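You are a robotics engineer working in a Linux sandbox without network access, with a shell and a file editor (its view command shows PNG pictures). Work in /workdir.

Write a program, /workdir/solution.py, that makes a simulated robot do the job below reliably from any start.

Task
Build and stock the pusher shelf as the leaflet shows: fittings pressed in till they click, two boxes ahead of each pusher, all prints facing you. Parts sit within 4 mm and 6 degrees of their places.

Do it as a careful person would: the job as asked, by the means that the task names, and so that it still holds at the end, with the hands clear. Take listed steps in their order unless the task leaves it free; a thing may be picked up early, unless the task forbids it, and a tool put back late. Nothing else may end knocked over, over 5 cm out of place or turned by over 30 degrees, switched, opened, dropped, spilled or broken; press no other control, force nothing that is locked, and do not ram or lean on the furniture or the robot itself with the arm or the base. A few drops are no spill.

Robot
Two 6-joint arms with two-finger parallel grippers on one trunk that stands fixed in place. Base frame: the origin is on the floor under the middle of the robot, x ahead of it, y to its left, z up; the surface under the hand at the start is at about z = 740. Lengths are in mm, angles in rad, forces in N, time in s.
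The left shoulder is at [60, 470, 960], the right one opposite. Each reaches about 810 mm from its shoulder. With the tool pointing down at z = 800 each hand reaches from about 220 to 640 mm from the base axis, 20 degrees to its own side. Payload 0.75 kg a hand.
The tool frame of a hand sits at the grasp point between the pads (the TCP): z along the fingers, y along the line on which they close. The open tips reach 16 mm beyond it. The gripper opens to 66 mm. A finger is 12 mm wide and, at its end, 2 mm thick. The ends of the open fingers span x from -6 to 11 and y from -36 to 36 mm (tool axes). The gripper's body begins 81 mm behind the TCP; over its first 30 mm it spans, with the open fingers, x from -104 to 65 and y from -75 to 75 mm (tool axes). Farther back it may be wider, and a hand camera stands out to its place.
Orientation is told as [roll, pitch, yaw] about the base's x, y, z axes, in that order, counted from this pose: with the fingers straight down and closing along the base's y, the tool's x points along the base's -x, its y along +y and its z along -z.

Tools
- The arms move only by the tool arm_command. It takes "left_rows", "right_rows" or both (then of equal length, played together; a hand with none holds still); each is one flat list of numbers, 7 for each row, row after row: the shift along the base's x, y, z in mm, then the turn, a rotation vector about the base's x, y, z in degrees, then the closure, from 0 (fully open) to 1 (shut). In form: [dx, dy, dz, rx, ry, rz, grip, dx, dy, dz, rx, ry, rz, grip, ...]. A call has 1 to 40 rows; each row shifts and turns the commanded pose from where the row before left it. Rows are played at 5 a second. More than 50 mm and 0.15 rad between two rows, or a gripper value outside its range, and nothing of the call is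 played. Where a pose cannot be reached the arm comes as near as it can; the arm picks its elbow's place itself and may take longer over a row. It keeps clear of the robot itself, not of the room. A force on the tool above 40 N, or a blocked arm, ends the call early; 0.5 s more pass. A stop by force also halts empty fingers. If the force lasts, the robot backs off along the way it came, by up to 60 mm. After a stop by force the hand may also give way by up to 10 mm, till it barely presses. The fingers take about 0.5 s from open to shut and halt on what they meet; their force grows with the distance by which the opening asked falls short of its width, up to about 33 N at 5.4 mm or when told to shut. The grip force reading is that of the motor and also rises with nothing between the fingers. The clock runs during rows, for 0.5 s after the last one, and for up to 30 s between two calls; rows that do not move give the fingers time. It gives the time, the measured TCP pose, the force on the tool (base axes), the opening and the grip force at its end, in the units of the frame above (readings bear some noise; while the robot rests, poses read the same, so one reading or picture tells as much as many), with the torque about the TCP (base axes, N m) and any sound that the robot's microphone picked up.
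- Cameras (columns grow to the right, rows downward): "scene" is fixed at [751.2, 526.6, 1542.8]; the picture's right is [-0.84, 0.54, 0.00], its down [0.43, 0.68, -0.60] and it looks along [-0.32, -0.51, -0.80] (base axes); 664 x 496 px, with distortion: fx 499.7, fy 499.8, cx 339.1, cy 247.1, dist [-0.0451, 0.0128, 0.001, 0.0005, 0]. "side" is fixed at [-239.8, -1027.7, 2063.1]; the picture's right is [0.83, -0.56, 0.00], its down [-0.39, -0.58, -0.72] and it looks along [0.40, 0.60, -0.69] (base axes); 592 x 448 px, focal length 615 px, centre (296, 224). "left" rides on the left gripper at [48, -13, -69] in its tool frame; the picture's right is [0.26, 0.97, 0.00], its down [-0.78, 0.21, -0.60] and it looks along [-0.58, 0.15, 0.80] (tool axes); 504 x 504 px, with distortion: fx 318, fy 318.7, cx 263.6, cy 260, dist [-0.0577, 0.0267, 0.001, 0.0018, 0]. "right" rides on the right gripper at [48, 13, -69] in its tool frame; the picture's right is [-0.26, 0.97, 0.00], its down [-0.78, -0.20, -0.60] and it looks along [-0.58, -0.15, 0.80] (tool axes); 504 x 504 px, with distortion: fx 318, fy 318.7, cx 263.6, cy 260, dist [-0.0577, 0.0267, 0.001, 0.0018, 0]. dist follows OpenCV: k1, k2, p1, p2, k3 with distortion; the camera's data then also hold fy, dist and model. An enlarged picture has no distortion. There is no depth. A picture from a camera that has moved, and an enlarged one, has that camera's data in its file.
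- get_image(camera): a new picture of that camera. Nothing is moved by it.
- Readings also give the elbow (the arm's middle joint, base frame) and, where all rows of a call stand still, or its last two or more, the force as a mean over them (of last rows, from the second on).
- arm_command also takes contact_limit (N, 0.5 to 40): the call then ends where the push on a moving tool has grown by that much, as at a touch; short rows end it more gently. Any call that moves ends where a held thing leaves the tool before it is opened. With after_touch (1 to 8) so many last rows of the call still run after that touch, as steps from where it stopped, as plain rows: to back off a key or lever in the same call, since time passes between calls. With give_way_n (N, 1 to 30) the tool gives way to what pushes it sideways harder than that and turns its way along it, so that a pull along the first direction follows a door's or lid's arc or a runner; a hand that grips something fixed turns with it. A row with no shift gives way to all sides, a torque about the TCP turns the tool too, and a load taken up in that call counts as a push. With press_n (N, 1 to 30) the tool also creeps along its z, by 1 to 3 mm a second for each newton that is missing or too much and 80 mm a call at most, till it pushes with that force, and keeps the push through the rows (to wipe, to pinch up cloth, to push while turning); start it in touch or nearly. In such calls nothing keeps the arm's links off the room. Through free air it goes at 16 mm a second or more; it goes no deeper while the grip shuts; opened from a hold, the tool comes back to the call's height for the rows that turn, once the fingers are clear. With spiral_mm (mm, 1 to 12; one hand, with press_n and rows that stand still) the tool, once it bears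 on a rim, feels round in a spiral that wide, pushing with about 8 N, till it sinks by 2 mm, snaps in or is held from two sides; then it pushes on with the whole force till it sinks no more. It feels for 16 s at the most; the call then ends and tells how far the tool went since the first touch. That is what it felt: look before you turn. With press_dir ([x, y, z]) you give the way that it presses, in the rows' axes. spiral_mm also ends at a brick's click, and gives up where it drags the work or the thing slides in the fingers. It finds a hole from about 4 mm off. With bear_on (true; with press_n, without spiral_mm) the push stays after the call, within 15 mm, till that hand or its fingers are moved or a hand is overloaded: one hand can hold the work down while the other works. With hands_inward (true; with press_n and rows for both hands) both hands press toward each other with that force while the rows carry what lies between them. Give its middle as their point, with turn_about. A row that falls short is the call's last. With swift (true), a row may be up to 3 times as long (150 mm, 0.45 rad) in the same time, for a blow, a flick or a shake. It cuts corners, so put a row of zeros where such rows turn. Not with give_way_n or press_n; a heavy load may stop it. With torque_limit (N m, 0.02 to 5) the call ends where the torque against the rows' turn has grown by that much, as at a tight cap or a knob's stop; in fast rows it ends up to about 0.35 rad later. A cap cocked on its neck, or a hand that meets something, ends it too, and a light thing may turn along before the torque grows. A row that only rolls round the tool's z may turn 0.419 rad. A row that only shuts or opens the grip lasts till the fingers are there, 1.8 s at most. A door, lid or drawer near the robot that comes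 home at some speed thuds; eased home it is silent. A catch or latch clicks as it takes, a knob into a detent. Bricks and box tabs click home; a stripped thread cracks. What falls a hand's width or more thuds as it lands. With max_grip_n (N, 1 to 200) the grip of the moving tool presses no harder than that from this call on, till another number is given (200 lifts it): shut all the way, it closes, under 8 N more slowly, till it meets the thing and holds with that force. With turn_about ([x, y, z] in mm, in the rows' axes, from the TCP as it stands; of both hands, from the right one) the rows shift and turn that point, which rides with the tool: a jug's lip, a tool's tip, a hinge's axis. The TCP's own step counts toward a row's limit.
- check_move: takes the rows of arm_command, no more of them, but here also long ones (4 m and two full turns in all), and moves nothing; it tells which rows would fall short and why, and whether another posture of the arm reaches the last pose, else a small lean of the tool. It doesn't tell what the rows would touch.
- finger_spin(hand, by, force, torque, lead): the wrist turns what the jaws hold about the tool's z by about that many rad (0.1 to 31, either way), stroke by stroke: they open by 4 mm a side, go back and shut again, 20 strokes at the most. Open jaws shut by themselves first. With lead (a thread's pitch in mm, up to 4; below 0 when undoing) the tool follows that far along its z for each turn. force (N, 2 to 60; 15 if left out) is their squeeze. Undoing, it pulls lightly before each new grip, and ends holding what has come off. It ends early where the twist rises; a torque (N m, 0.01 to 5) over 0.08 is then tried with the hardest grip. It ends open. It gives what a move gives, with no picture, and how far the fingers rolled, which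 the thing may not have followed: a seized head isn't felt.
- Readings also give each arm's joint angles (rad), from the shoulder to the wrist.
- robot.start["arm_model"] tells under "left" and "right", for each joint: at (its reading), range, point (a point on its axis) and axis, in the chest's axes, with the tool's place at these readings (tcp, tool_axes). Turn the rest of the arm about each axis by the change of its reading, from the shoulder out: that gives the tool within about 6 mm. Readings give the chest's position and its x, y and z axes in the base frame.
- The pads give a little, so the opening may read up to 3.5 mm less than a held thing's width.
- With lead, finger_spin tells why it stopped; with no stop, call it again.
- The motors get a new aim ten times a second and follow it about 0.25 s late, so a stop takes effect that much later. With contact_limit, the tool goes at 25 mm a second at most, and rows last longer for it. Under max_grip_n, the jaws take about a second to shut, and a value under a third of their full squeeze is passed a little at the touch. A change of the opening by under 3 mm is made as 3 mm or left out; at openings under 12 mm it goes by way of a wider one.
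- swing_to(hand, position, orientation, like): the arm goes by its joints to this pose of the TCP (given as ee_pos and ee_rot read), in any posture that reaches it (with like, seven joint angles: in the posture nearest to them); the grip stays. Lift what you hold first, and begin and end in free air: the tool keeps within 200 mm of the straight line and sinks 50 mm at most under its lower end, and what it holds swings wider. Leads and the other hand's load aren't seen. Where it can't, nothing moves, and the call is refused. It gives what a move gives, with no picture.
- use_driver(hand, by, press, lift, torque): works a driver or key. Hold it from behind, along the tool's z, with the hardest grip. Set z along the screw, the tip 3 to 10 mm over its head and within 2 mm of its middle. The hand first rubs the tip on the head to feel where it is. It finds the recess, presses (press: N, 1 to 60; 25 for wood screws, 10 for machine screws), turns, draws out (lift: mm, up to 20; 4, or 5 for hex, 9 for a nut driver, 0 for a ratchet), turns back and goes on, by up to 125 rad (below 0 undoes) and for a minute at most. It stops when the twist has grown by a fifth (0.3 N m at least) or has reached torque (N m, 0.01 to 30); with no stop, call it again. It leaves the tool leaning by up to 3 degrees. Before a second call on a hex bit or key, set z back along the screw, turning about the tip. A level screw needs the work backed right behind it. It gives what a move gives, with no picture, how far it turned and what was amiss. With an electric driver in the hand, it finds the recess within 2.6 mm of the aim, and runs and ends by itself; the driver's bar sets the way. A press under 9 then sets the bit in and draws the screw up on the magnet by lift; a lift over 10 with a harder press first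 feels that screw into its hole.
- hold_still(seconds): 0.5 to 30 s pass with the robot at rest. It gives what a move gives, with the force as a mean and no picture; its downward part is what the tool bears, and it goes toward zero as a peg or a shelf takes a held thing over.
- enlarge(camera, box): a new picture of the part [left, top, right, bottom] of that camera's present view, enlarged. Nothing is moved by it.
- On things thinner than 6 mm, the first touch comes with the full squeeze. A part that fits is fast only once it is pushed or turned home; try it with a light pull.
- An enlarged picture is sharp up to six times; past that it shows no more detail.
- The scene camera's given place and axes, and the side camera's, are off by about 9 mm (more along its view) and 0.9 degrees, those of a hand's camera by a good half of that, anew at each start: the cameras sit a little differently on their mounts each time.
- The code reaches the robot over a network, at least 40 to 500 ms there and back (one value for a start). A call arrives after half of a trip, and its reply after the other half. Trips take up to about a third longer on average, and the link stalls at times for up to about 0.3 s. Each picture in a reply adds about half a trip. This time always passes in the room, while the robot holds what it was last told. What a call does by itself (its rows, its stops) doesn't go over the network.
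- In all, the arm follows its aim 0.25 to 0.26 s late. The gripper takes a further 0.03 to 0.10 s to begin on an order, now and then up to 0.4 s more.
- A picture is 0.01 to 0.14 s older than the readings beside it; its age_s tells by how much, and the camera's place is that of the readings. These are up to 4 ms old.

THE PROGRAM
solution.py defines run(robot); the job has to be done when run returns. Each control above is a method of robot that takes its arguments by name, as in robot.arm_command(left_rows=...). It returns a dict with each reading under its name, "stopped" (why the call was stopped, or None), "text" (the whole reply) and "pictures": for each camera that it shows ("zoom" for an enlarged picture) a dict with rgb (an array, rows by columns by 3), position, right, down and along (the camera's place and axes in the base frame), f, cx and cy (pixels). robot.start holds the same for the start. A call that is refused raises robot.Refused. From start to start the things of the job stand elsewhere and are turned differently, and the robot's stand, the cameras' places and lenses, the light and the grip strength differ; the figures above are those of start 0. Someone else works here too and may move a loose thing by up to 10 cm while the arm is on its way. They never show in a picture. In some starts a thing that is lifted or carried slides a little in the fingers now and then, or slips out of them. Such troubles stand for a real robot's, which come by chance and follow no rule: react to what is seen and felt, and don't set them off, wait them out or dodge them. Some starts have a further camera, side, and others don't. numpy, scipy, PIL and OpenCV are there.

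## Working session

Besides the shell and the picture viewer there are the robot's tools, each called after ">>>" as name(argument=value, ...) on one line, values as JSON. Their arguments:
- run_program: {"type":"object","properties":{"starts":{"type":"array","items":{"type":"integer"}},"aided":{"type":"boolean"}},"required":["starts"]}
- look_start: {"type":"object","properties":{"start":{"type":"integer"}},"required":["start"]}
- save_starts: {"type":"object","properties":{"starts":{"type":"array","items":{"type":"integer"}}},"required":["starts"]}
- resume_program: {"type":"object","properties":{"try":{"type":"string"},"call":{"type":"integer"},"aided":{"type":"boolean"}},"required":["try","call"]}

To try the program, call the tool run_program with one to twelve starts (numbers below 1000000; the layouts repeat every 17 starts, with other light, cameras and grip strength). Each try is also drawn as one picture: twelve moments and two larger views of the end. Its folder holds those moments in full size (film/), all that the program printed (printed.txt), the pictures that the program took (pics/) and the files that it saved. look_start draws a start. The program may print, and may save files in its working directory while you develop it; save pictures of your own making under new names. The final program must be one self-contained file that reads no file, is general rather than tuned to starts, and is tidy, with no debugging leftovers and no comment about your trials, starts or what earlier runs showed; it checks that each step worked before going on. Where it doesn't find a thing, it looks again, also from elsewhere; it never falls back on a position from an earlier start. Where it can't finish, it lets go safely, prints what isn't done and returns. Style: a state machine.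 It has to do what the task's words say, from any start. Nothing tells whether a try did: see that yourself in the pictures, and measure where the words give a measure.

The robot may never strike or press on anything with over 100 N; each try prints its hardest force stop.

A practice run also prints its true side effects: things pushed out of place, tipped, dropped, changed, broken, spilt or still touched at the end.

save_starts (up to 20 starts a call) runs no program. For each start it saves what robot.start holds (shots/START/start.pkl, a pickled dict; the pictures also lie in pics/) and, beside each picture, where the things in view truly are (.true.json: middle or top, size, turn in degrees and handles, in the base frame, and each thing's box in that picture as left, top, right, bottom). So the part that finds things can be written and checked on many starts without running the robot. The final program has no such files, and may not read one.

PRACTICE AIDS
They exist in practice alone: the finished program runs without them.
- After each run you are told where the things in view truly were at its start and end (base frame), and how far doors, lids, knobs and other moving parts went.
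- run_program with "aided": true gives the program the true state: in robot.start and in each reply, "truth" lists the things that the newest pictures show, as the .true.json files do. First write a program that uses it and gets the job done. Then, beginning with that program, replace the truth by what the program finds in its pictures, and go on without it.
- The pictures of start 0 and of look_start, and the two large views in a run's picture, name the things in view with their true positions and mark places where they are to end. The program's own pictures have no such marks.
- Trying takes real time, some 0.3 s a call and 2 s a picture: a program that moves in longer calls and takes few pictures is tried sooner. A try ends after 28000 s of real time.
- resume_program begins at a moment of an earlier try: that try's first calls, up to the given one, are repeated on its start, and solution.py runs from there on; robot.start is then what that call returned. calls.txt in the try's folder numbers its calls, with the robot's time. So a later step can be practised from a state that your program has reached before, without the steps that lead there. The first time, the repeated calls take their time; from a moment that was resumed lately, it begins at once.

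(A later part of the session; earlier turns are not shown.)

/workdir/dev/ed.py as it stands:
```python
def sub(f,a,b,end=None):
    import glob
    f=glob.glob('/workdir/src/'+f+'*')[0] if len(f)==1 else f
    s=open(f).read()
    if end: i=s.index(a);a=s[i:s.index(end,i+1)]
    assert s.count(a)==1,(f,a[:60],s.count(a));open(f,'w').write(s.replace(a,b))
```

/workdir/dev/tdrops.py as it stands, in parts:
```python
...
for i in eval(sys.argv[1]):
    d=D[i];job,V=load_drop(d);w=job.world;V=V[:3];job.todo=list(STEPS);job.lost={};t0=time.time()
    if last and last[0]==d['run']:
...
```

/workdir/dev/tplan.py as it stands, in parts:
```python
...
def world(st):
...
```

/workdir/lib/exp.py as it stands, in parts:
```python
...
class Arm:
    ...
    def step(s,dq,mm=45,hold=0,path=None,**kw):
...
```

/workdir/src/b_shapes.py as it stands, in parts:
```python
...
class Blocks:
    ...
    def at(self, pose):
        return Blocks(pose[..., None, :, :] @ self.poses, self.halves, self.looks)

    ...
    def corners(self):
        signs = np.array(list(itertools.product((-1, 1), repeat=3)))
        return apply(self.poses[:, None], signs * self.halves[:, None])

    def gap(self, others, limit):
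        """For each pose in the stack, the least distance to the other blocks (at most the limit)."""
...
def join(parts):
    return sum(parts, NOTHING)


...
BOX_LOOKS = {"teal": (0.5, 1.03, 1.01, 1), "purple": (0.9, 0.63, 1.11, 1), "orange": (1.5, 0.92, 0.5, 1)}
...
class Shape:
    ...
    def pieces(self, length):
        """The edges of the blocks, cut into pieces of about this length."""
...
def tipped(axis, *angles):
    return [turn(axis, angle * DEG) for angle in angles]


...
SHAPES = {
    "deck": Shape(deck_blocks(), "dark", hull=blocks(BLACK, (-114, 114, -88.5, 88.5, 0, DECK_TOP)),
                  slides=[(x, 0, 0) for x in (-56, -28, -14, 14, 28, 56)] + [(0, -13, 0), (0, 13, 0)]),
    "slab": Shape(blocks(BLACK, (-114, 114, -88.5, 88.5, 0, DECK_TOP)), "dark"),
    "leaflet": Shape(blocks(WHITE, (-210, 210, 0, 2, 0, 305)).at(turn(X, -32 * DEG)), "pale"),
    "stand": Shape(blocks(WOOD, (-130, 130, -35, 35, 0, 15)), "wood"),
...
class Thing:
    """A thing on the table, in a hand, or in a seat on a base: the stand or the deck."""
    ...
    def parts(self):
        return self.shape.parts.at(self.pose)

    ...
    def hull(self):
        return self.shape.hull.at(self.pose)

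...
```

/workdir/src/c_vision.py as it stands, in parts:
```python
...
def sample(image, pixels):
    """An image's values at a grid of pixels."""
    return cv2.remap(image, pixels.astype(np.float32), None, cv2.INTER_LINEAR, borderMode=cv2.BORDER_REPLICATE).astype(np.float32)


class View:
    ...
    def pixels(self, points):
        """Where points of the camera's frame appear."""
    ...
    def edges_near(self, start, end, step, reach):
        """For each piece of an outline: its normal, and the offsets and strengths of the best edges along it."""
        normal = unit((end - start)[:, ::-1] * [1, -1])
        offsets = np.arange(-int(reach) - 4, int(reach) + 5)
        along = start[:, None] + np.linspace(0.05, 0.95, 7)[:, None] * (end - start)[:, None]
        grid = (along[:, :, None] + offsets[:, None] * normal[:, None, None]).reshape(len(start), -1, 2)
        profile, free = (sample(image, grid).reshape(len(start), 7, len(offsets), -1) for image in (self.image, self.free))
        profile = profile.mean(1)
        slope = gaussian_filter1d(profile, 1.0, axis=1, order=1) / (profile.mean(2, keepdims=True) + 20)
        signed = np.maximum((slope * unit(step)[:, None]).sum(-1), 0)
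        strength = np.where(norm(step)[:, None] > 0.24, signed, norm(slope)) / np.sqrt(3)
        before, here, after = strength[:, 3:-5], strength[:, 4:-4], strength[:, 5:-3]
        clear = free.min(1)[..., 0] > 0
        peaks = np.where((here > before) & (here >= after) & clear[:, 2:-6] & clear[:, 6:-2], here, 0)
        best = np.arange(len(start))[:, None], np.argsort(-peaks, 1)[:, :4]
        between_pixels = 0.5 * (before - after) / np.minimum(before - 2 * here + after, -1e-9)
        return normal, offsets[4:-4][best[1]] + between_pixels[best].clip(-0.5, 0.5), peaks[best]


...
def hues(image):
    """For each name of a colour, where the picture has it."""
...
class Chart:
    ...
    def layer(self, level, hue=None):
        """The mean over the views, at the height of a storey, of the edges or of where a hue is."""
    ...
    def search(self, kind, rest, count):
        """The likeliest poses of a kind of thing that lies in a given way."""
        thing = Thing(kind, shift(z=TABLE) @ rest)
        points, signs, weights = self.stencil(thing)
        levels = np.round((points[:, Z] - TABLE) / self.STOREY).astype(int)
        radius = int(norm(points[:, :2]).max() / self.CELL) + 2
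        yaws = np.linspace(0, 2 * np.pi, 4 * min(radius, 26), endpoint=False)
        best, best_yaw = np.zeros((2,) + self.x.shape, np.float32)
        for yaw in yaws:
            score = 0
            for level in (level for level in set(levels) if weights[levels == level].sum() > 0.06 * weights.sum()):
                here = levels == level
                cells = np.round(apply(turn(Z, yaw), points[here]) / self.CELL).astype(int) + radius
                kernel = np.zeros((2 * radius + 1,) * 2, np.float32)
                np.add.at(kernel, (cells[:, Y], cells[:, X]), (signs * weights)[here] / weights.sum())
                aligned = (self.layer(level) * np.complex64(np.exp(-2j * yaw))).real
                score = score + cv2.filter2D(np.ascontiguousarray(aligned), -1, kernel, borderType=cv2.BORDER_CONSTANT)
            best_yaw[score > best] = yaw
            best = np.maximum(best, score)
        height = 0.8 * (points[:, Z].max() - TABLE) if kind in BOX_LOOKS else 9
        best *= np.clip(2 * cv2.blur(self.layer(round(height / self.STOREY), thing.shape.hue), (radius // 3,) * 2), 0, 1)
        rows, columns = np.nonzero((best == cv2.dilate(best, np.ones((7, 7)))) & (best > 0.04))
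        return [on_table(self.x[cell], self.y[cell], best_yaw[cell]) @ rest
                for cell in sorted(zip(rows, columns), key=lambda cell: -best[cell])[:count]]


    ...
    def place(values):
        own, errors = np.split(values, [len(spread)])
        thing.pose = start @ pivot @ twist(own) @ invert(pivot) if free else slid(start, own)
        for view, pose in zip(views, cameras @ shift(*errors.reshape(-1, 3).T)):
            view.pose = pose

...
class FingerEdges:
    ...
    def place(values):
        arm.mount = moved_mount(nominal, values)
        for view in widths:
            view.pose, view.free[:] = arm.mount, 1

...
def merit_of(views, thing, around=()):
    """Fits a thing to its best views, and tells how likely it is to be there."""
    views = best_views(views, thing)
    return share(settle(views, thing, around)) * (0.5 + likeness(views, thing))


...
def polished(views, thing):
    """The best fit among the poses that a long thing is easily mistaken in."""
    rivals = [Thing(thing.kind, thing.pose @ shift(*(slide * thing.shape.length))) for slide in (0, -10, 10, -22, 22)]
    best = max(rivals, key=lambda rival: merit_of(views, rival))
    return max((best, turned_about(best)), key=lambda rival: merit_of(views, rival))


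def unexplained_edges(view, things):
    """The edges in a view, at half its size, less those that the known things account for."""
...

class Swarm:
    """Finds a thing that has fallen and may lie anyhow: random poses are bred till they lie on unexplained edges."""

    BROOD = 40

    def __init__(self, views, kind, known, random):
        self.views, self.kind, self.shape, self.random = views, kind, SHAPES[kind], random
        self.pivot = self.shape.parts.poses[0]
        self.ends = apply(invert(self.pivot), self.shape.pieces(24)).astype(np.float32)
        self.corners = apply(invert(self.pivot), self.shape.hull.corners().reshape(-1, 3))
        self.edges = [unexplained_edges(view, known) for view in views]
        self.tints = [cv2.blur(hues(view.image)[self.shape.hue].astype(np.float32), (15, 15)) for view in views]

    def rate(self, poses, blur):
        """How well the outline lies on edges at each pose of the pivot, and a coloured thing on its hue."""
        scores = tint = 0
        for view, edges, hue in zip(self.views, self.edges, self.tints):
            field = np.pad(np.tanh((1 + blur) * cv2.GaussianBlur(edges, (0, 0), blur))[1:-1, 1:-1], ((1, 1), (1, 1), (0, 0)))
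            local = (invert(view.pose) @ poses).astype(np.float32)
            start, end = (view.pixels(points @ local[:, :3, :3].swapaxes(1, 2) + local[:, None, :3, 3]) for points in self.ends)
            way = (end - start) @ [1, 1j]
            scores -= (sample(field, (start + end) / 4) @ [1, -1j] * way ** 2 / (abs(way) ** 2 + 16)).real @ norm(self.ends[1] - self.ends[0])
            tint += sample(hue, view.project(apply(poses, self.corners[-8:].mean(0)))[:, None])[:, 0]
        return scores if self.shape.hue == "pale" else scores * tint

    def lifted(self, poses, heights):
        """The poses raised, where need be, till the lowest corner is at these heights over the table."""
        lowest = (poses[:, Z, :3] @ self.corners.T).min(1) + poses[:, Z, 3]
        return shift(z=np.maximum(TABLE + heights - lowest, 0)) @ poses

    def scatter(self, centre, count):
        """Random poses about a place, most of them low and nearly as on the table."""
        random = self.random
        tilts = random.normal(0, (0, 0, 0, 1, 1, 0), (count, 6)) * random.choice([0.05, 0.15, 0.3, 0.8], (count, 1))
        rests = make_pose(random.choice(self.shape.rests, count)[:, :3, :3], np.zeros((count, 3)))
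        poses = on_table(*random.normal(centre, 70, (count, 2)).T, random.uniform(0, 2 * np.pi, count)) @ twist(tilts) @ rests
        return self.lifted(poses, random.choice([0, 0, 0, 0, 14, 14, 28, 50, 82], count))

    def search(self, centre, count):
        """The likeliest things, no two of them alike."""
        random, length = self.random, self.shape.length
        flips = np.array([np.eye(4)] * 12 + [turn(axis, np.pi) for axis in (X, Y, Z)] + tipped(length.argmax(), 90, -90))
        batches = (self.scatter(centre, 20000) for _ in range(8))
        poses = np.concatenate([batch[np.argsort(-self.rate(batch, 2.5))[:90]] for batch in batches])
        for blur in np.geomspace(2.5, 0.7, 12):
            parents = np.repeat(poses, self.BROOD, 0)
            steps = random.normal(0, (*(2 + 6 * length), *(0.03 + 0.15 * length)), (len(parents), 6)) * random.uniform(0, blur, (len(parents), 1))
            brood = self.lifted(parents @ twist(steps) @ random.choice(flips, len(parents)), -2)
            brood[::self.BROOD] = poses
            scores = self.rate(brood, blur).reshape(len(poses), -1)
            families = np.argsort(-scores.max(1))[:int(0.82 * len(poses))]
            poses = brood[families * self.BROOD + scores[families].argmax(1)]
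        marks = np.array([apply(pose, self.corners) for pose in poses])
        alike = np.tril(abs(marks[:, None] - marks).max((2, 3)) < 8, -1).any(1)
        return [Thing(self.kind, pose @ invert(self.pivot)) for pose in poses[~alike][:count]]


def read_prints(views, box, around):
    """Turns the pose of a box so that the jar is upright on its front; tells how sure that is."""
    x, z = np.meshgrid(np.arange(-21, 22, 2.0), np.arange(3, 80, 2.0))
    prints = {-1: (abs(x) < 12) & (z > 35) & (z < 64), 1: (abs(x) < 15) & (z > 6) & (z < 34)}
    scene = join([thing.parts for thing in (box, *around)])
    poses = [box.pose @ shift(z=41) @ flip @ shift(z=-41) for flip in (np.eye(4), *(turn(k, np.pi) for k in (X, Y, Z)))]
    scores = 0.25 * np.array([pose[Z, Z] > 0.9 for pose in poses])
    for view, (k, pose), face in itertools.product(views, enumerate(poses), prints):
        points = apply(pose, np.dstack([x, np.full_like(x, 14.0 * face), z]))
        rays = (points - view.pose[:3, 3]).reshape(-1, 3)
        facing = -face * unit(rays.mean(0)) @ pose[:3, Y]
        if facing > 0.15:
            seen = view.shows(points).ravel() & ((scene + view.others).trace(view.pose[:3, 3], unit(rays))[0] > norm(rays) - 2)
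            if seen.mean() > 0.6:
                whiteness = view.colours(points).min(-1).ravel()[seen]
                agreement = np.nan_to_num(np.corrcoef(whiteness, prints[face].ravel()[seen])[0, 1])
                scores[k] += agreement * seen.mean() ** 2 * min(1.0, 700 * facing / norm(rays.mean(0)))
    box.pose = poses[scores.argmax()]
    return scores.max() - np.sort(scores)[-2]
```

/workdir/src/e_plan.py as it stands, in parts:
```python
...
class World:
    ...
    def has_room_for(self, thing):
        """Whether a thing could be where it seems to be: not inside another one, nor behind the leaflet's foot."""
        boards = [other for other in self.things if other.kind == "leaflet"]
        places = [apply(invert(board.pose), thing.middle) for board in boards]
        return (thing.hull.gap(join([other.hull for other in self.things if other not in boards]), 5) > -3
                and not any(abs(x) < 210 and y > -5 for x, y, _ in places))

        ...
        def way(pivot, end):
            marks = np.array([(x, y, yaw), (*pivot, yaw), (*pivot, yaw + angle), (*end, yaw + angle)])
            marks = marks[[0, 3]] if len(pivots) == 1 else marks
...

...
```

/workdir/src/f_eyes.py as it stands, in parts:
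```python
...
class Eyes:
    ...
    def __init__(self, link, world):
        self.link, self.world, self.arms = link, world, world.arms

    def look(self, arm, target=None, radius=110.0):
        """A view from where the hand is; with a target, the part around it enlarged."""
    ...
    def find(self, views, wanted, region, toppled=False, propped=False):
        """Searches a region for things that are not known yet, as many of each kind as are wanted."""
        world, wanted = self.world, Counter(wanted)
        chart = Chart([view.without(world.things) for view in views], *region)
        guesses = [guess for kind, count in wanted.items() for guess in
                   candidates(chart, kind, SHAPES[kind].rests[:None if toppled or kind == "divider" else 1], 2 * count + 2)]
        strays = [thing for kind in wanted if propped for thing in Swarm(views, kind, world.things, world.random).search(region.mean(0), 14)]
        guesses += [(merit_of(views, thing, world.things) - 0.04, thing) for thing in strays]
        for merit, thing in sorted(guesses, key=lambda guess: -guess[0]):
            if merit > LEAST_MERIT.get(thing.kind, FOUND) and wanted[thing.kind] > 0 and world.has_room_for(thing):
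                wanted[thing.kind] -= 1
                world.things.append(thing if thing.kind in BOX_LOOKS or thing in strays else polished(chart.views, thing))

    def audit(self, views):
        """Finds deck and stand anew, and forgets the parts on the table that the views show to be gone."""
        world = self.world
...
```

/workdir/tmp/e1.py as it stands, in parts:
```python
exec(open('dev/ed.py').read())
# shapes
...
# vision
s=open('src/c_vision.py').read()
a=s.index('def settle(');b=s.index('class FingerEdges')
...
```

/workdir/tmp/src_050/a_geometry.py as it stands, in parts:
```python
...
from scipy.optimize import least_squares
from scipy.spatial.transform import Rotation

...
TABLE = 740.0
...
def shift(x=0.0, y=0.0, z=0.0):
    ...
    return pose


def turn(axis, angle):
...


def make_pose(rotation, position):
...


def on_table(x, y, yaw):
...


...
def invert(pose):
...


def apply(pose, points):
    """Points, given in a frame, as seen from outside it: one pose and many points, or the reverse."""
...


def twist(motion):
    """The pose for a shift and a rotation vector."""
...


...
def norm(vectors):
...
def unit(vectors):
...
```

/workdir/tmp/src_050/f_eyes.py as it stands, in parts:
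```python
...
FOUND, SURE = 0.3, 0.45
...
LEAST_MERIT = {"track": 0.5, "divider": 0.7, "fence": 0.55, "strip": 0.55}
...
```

View /workdir/tmp/a.png

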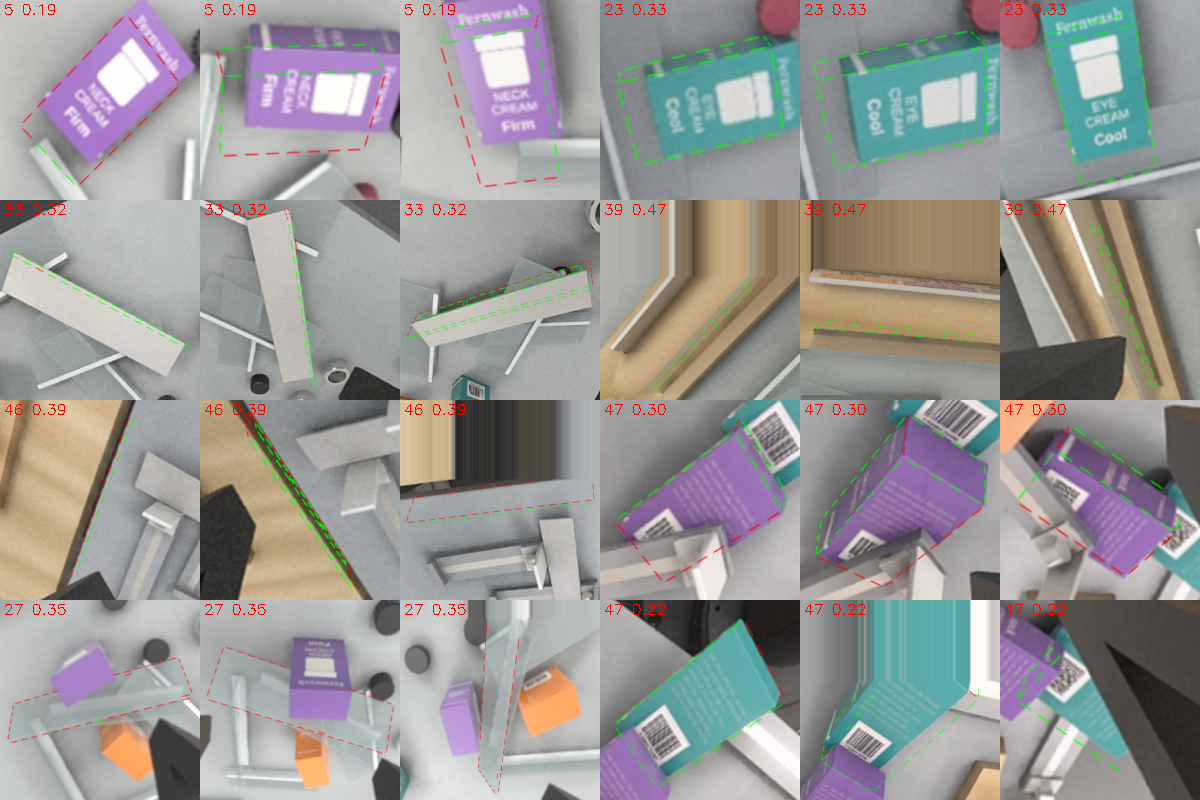

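```bash
cd /workdir; export OMP_NUM_THREADS=1 OPENBLAS_NUM_THREADS=1; grep -n "^from\|^import" src/a_geometry.py; cat > tmp/e2.py <<'E'
exec(open('dev/ed.py').read())
s=open('src/c_vision.py').read()
a=s.index('class Swarm');b=s.index('def read_prints')
s=s[:a]+'''class Swarm:
    """Finds a thing that has fallen and may lie anyhow: random poses are bred till they lie on unexplained edges."""

    BROOD = 40

    def __init__(self, views, kind, known, random):
        self.views, self.kind, self.shape, self.random = views, kind, SHAPES[kind], random
        self.pivot = self.shape.parts.poses[0]
        self.hull, self.solid = self.shape.hull.at(invert(self.pivot)), join([thing.hull for thing in known])
        self.corners = self.hull.corners().reshape(-1, 3)
        self.ends = apply(invert(self.pivot), self.shape.pieces(24))
        self.edges = [unexplained_edges(view, known) for view in views]
        self.tints = [cv2.blur(hues(view.image)[self.shape.hue].astype(np.float32), (25, 25)) for view in views]

    def rate(self, poses, blur):
        """How well the outline lies on edges, and the body on its hue, at each pose of the pivot.

        A view counts for less where it shows the thing edge on, as a single line would then pass for all.
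        """
        scores = tint = 0
        for view, edges, hue in zip(self.views, self.edges, self.tints):
            field = np.pad(np.tanh((1 + blur) * cv2.GaussianBlur(edges, (0, 0), blur))[1:-1, 1:-1], ((1, 1), (1, 1), (0, 0)))
            local = invert(view.pose) @ poses
            start, end = (view.pixels((points @ local[:, :3, :3].swapaxes(1, 2) + local[:, None, :3, 3]).astype(np.float32)) for points in self.ends)
            middles, ways = (start + end) / 2, (end - start) @ [1, 1j]
            spokes = (middles - middles.mean(1, keepdims=True)) @ [1, 1j]
            breadth = np.sqrt(abs((abs(spokes) ** 2).mean(1) - abs((spokes ** 2).mean(1))))
            aligned = -(sample(field, middles / 2) @ [1, -1j] * ways ** 2 / (abs(ways) ** 2 + 16)).real
            scores += aligned @ norm(self.ends[1] - self.ends[0]) * breadth / (breadth + 6)
            tint += sample(hue, middles).mean(1) / len(self.views)
        return scores * np.minimum(tint, 0.3 if self.shape.hue == "pale" else 0.45)

    def lifted(self, poses, heights):
        """The poses raised, where need be, till the lowest corner is at these heights over the table."""
        lowest = (poses[:, Z, :3] @ self.corners.T).min(1) + poses[:, Z, 3]
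        return shift(z=np.maximum(TABLE + heights - lowest, 0)) @ poses

    def scatter(self, centre, count):
        """Random poses about a place, most of them low and nearly as on the table."""
        random = self.random
        tilts = random.normal(0, (0, 0, 0, 1, 1, 0), (count, 6)) * random.choice([0.05, 0.15, 0.3, 0.8], (count, 1))
        rests = make_pose(random.choice(self.shape.rests, count)[:, :3, :3], np.zeros((count, 3)))
        poses = on_table(*random.normal(centre, 70, (count, 2)).T, random.uniform(0, 2 * np.pi, count)) @ twist(tilts) @ rests
        return self.lifted(poses, random.choice([0, 0, 0, 0, 14, 14, 28, 50, 82], count))

    def fittest(self, poses, scores, count):
        """The best of the poses that are not deep inside other things, no two of them alike."""
        poses = poses[np.argsort(-scores * np.clip(1.4 + self.hull.at(poses).gap(self.solid, 1) / 10, 0, 1))]
        marks = np.array([apply(pose, self.corners).ravel() for pose in poses])
        return poses[~np.tril(cdist(marks, marks, "chebyshev") < 8, -1).any(1)][:count]

    def search(self, centre, count):
        """The likeliest things near a place."""
        random, length = self.random, self.shape.length
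        flips = np.array([np.eye(4)] * 12 + [turn(axis, np.pi) for axis in (X, Y, Z)] + tipped(length.argmax(), 90, -90))
        batches = (self.scatter(centre, 20000) for _ in range(8))
        poses = np.concatenate([batch[np.argsort(-self.rate(batch, 2.5))[:100]] for batch in batches])
        for blur in np.geomspace(2.5, 0.7, 12):
            parents = np.repeat(poses, self.BROOD, 0)
            steps = random.normal(0, (*(2 + 6 * length), *(0.03 + 0.15 * length)), (len(parents), 6)) * random.uniform(0, blur, (len(parents), 1))
            brood = self.lifted(parents @ twist(steps) @ random.choice(flips, len(parents)), -2)
            brood[::self.BROOD] = poses
            scores = self.rate(brood, blur).reshape(len(poses), -1)
            poses = self.fittest(brood[np.arange(0, len(brood), self.BROOD) + scores.argmax(1)], scores.max(1), int(110 * blur ** 2))
        return [Thing(self.kind, pose @ invert(self.pivot)) for pose in poses[:count]]


'''+s[b:]
open('src/c_vision.py','w').write(s)
sub('a','from scipy.spatial.transform','from scipy.spatial.distance import cdist\nfrom scipy.spatial.transform')
sub('c','''        height = 0.8 * (points[:, Z].max() - TABLE) if kind in BOX_LOOKS else 9
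        best *= np.clip(2 * cv2.blur(self.layer(round(height / self.STOREY), thing.shape.hue), (radius // 3,) * 2), 0, 1)''','''        height, patch = (0.8 * (points[:, Z].max() - TABLE), radius - 8) if kind in BOX_LOOKS else (9, radius // 3)
        best *= np.clip(2 * cv2.blur(self.layer(round(height / self.STOREY), thing.shape.hue), (patch, patch)), 0, 1)''')
sub('f','''        self.link, self.world, self.arms = link, world, world.arms
''','''        self.link, self.world, self.arms = link, world, world.arms
        self.misses = Counter()
''')
sub('f','''        """Searches a region for things that are not known yet, as many of each kind as are wanted."""''','''        """Searches a region for things that are not known yet, as many of each kind as are wanted.

        The more often a fallen thing was sought in vain, the less is asked of a guess at it.
        """''')
sub('f','''        guesses += [(merit_of(views, thing, world.things) - 0.04, thing) for thing in strays]
        for merit, thing in sorted(guesses, key=lambda guess: -guess[0]):
            if merit > LEAST_MERIT.get(thing.kind, FOUND) and wanted[thing.kind] > 0 and world.has_room_for(thing):
                wanted[thing.kind] -= 1
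''','''        guesses += [(merit_of(views, thing, world.things), thing) for thing in strays]
        for merit, thing in sorted(guesses, key=lambda guess: 0.05 * (guess[1] in strays) - guess[0]):
            least = max(LEAST_MERIT.get(thing.kind, 0) * (0.9 * 0.85 ** self.misses[thing.kind] if thing in strays else 1), FOUND)
            if merit > least and wanted[thing.kind] > 0 and world.has_room_for(thing):
                wanted[thing.kind] -= 1
''')
sub('f','''else polished(chart.views, thing))
''','''else polished(chart.views, thing))
        if propped:
            self.misses = Counter({kind: self.misses[kind] + 1 for kind in +wanted})
''')
sub('c','''        signed = np.maximum((slope * unit(step)[:, None]).sum(-1), 0)
''','''        tint = step - step.mean(1, keepdims=True)
        signed = np.maximum(*((slope * way[:, None]).sum(-1) for way in (unit(step), unit(tint) * (norm(tint) > 0.2)[:, None]))).clip(0)
''')
E
python3 tmp/e2.py; sed -i 's/job.lost={};/job.lost={};job.eyes.misses=Counter();/' dev/tdrops.py; (python3 dev/tdrops.py "range(0,24)" a > tmp/o1.txt 2>&1 &  python3 dev/tdrops.py "range(24,49)" b > tmp/o2.txt 2>&1; wait) & sleep 570; cat tmp/o1.txt tmp/o2.txt | tail -50 | cut -c1-170
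```

```text
11:import copy
12:import itertools
13:from collections import Counter, namedtuple
15:import cv2
16:import numpy as np
17:from scipy.ndimage import gaussian_filter1d
18:from scipy.optimize import least_squares
19:from scipy.spatial.transform import Rotation
0 track | track* 0.59 e1 | left 22s
1 flag | flag 0.83 e-1 | left 13s
2 divider | divider 1.14 e2 | left 13s
3 divider | divider 1.06 e4 | left track(best 0.22) 33s
4 track | track* 0.82 e2 | left track(best 0.29) 23s
5 purple | purple 0.48 e5 | left track(best 0.07) 26s
6 track | track 0.65 e1 | left 20s
7 flag | flag* 0.58 e-1 | left 10s
8 track | track* 0.59 e2, orange 0.38 e2 | left teal(best 0.28) 32s
9 track | track 0.69 e1 | left 20s
10 divider | divider* 0.97 e4, flag* 0.65 e-1 | left 22s
11 track | track 0.77 e2, orange* 0.35 e297 | left track(best 0.45) 29s
12 track | track* 0.61 e3 | left 22s
13 divider | divider* 1.26 e2, divider 0.68 e2 | left 15s
14 purple | purple* 0.52 e4 | left 12s
15 track | track* 0.60 e2 | left 23s
16 flag | flag* 0.54 e-1 | left 14s
17 divider | divider 1.24 e2 | left 14s
18 strip | strip* 1.15 e2 | left divider(best 0.13) 29s
19 purple | purple* 0.65 e1 | left divider(best 0.08) 22s
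20 track | track* 0.75 e1 | left divider(best 0.18) 34s
21 flag |  | left divider(best 0.41) flag(best 0.25) 22s
22 track | track 0.73 e0 | left divider(best 0.47) 32s
23 teal | teal* 0.75 e2 | left divider(best 0.12) 20s
24 track | track* 0.79 e2 | left 20s
25 divider | divider* 1.03 e2 | left 13s
26 divider | divider* 0.88 e5 | left 14s
27 fence |  | left track(best 0.19) divider(best 0.27) fence(best 0.35) 42s
28 teal | teal 0.67 e4 | left track(best 0.27) divider(best 0.51) 39s
29 orange | orange* 0.78 e2 | left 12s
30 track | track* 0.70 e2, orange 0.64 e2 | left 28s
31 divider | divider 1.26 e1 | left track(best 0.23) 35s
32 divider | divider* 1.21 e1, orange* 0.66 e13 | left track(best 0.28) 35s
33 strip | strip* 1.24 e1 | left track(best 0.20) 37s
34 teal | track* 0.78 e3, teal* 0.63 e3 | left track(best 0.35) 29s
35 divider | divider* 1.19 e1 | left 16s
36 teal | teal* 0.60 e2 | left 8s
37 track | track 0.84 e1 | left 23s
38 track | purple 0.49 e2 | left track(best 0.28) 29s
39 divider | divider* 1.27 e1 | left track(best 0.16) 35s
40 fence | fence 0.60 e1 | left track(best 0.25) 29s
41 divider | divider* 1.03 e3 | left 16s
42 divider | divider* 0.95 e3 | left 14s
43 track | track 0.86 e2 | left 23s
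44 orange | orange* 0.72 e4 | left 10s
45 purple | purple 0.87 e1 | left 10s
46 strip | strip* 1.04 e1 | left 20s
```

```bash
cd /workdir; ls; wc -l src/*; cat build.py; tail -5 tmp/o1.txt tmp/o2.txt; ps aux | grep python | head
```

```text
build.py
dev
lib
mk.sh
pics
runs
shots
solution.py
src
start0
tmp
   163 src/a_geometry.py
   317 src/b_shapes.py
   534 src/c_vision.py
   235 src/d_arm.py
   484 src/e_plan.py
   221 src/f_eyes.py
   586 src/g_job.py
  2540 total
#!/usr/bin/env python3
"""build.py final | dev [extra.py] | resume RUN CALL [extra.py]"""
import sys,glob,pickle,base64,zlib
src=''.join(open(f).read() for f in sorted(glob.glob('/workdir/src/*.py')));a=sys.argv[1:]
if a[0]!='final':
    src+=open('/workdir/dev/log.py').read()
    if a[0]=='resume':
        exec(open('/workdir/dev/lib.py').read());run=rundir(a[1]);n=int(a[2]);C=calls(run);n0=C[0][1].get('n',0)
        S=[s for s in states(run) if s[0]==n];S=S[0] if len(a)<4 or a[3].endswith('.py') else [s for s in S if s[1]==a[3]][0]
        rd={}
        for c in C[:n-n0+1]: rd.update({k:v for k,v in c[2].items() if k!='pictures'})
        start=first_start(run);start={'pictures':{k:dict(p,rgb=np.zeros(p['rgb'].shape,np.uint8)) for k,p in start['pictures'].items()}}
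        src+='\nimport zlib as _z\n_RESUME=_pickle.loads(_z.decompress(_b64.b64decode(%r)))\n'%base64.b64encode(zlib.compress(pickle.dumps((*S,start,rd))))
        print('resume',run,S[:2])
    if a[-1].endswith('.py'): src+='\n'+open(a[-1]).read()
open('/workdir/solution.py','w').write(src)
agent    30355  0.0  0.0   4320  2668 ?        S    22:04   0:00 grep pythontail: option used in invalid context -- 5
```

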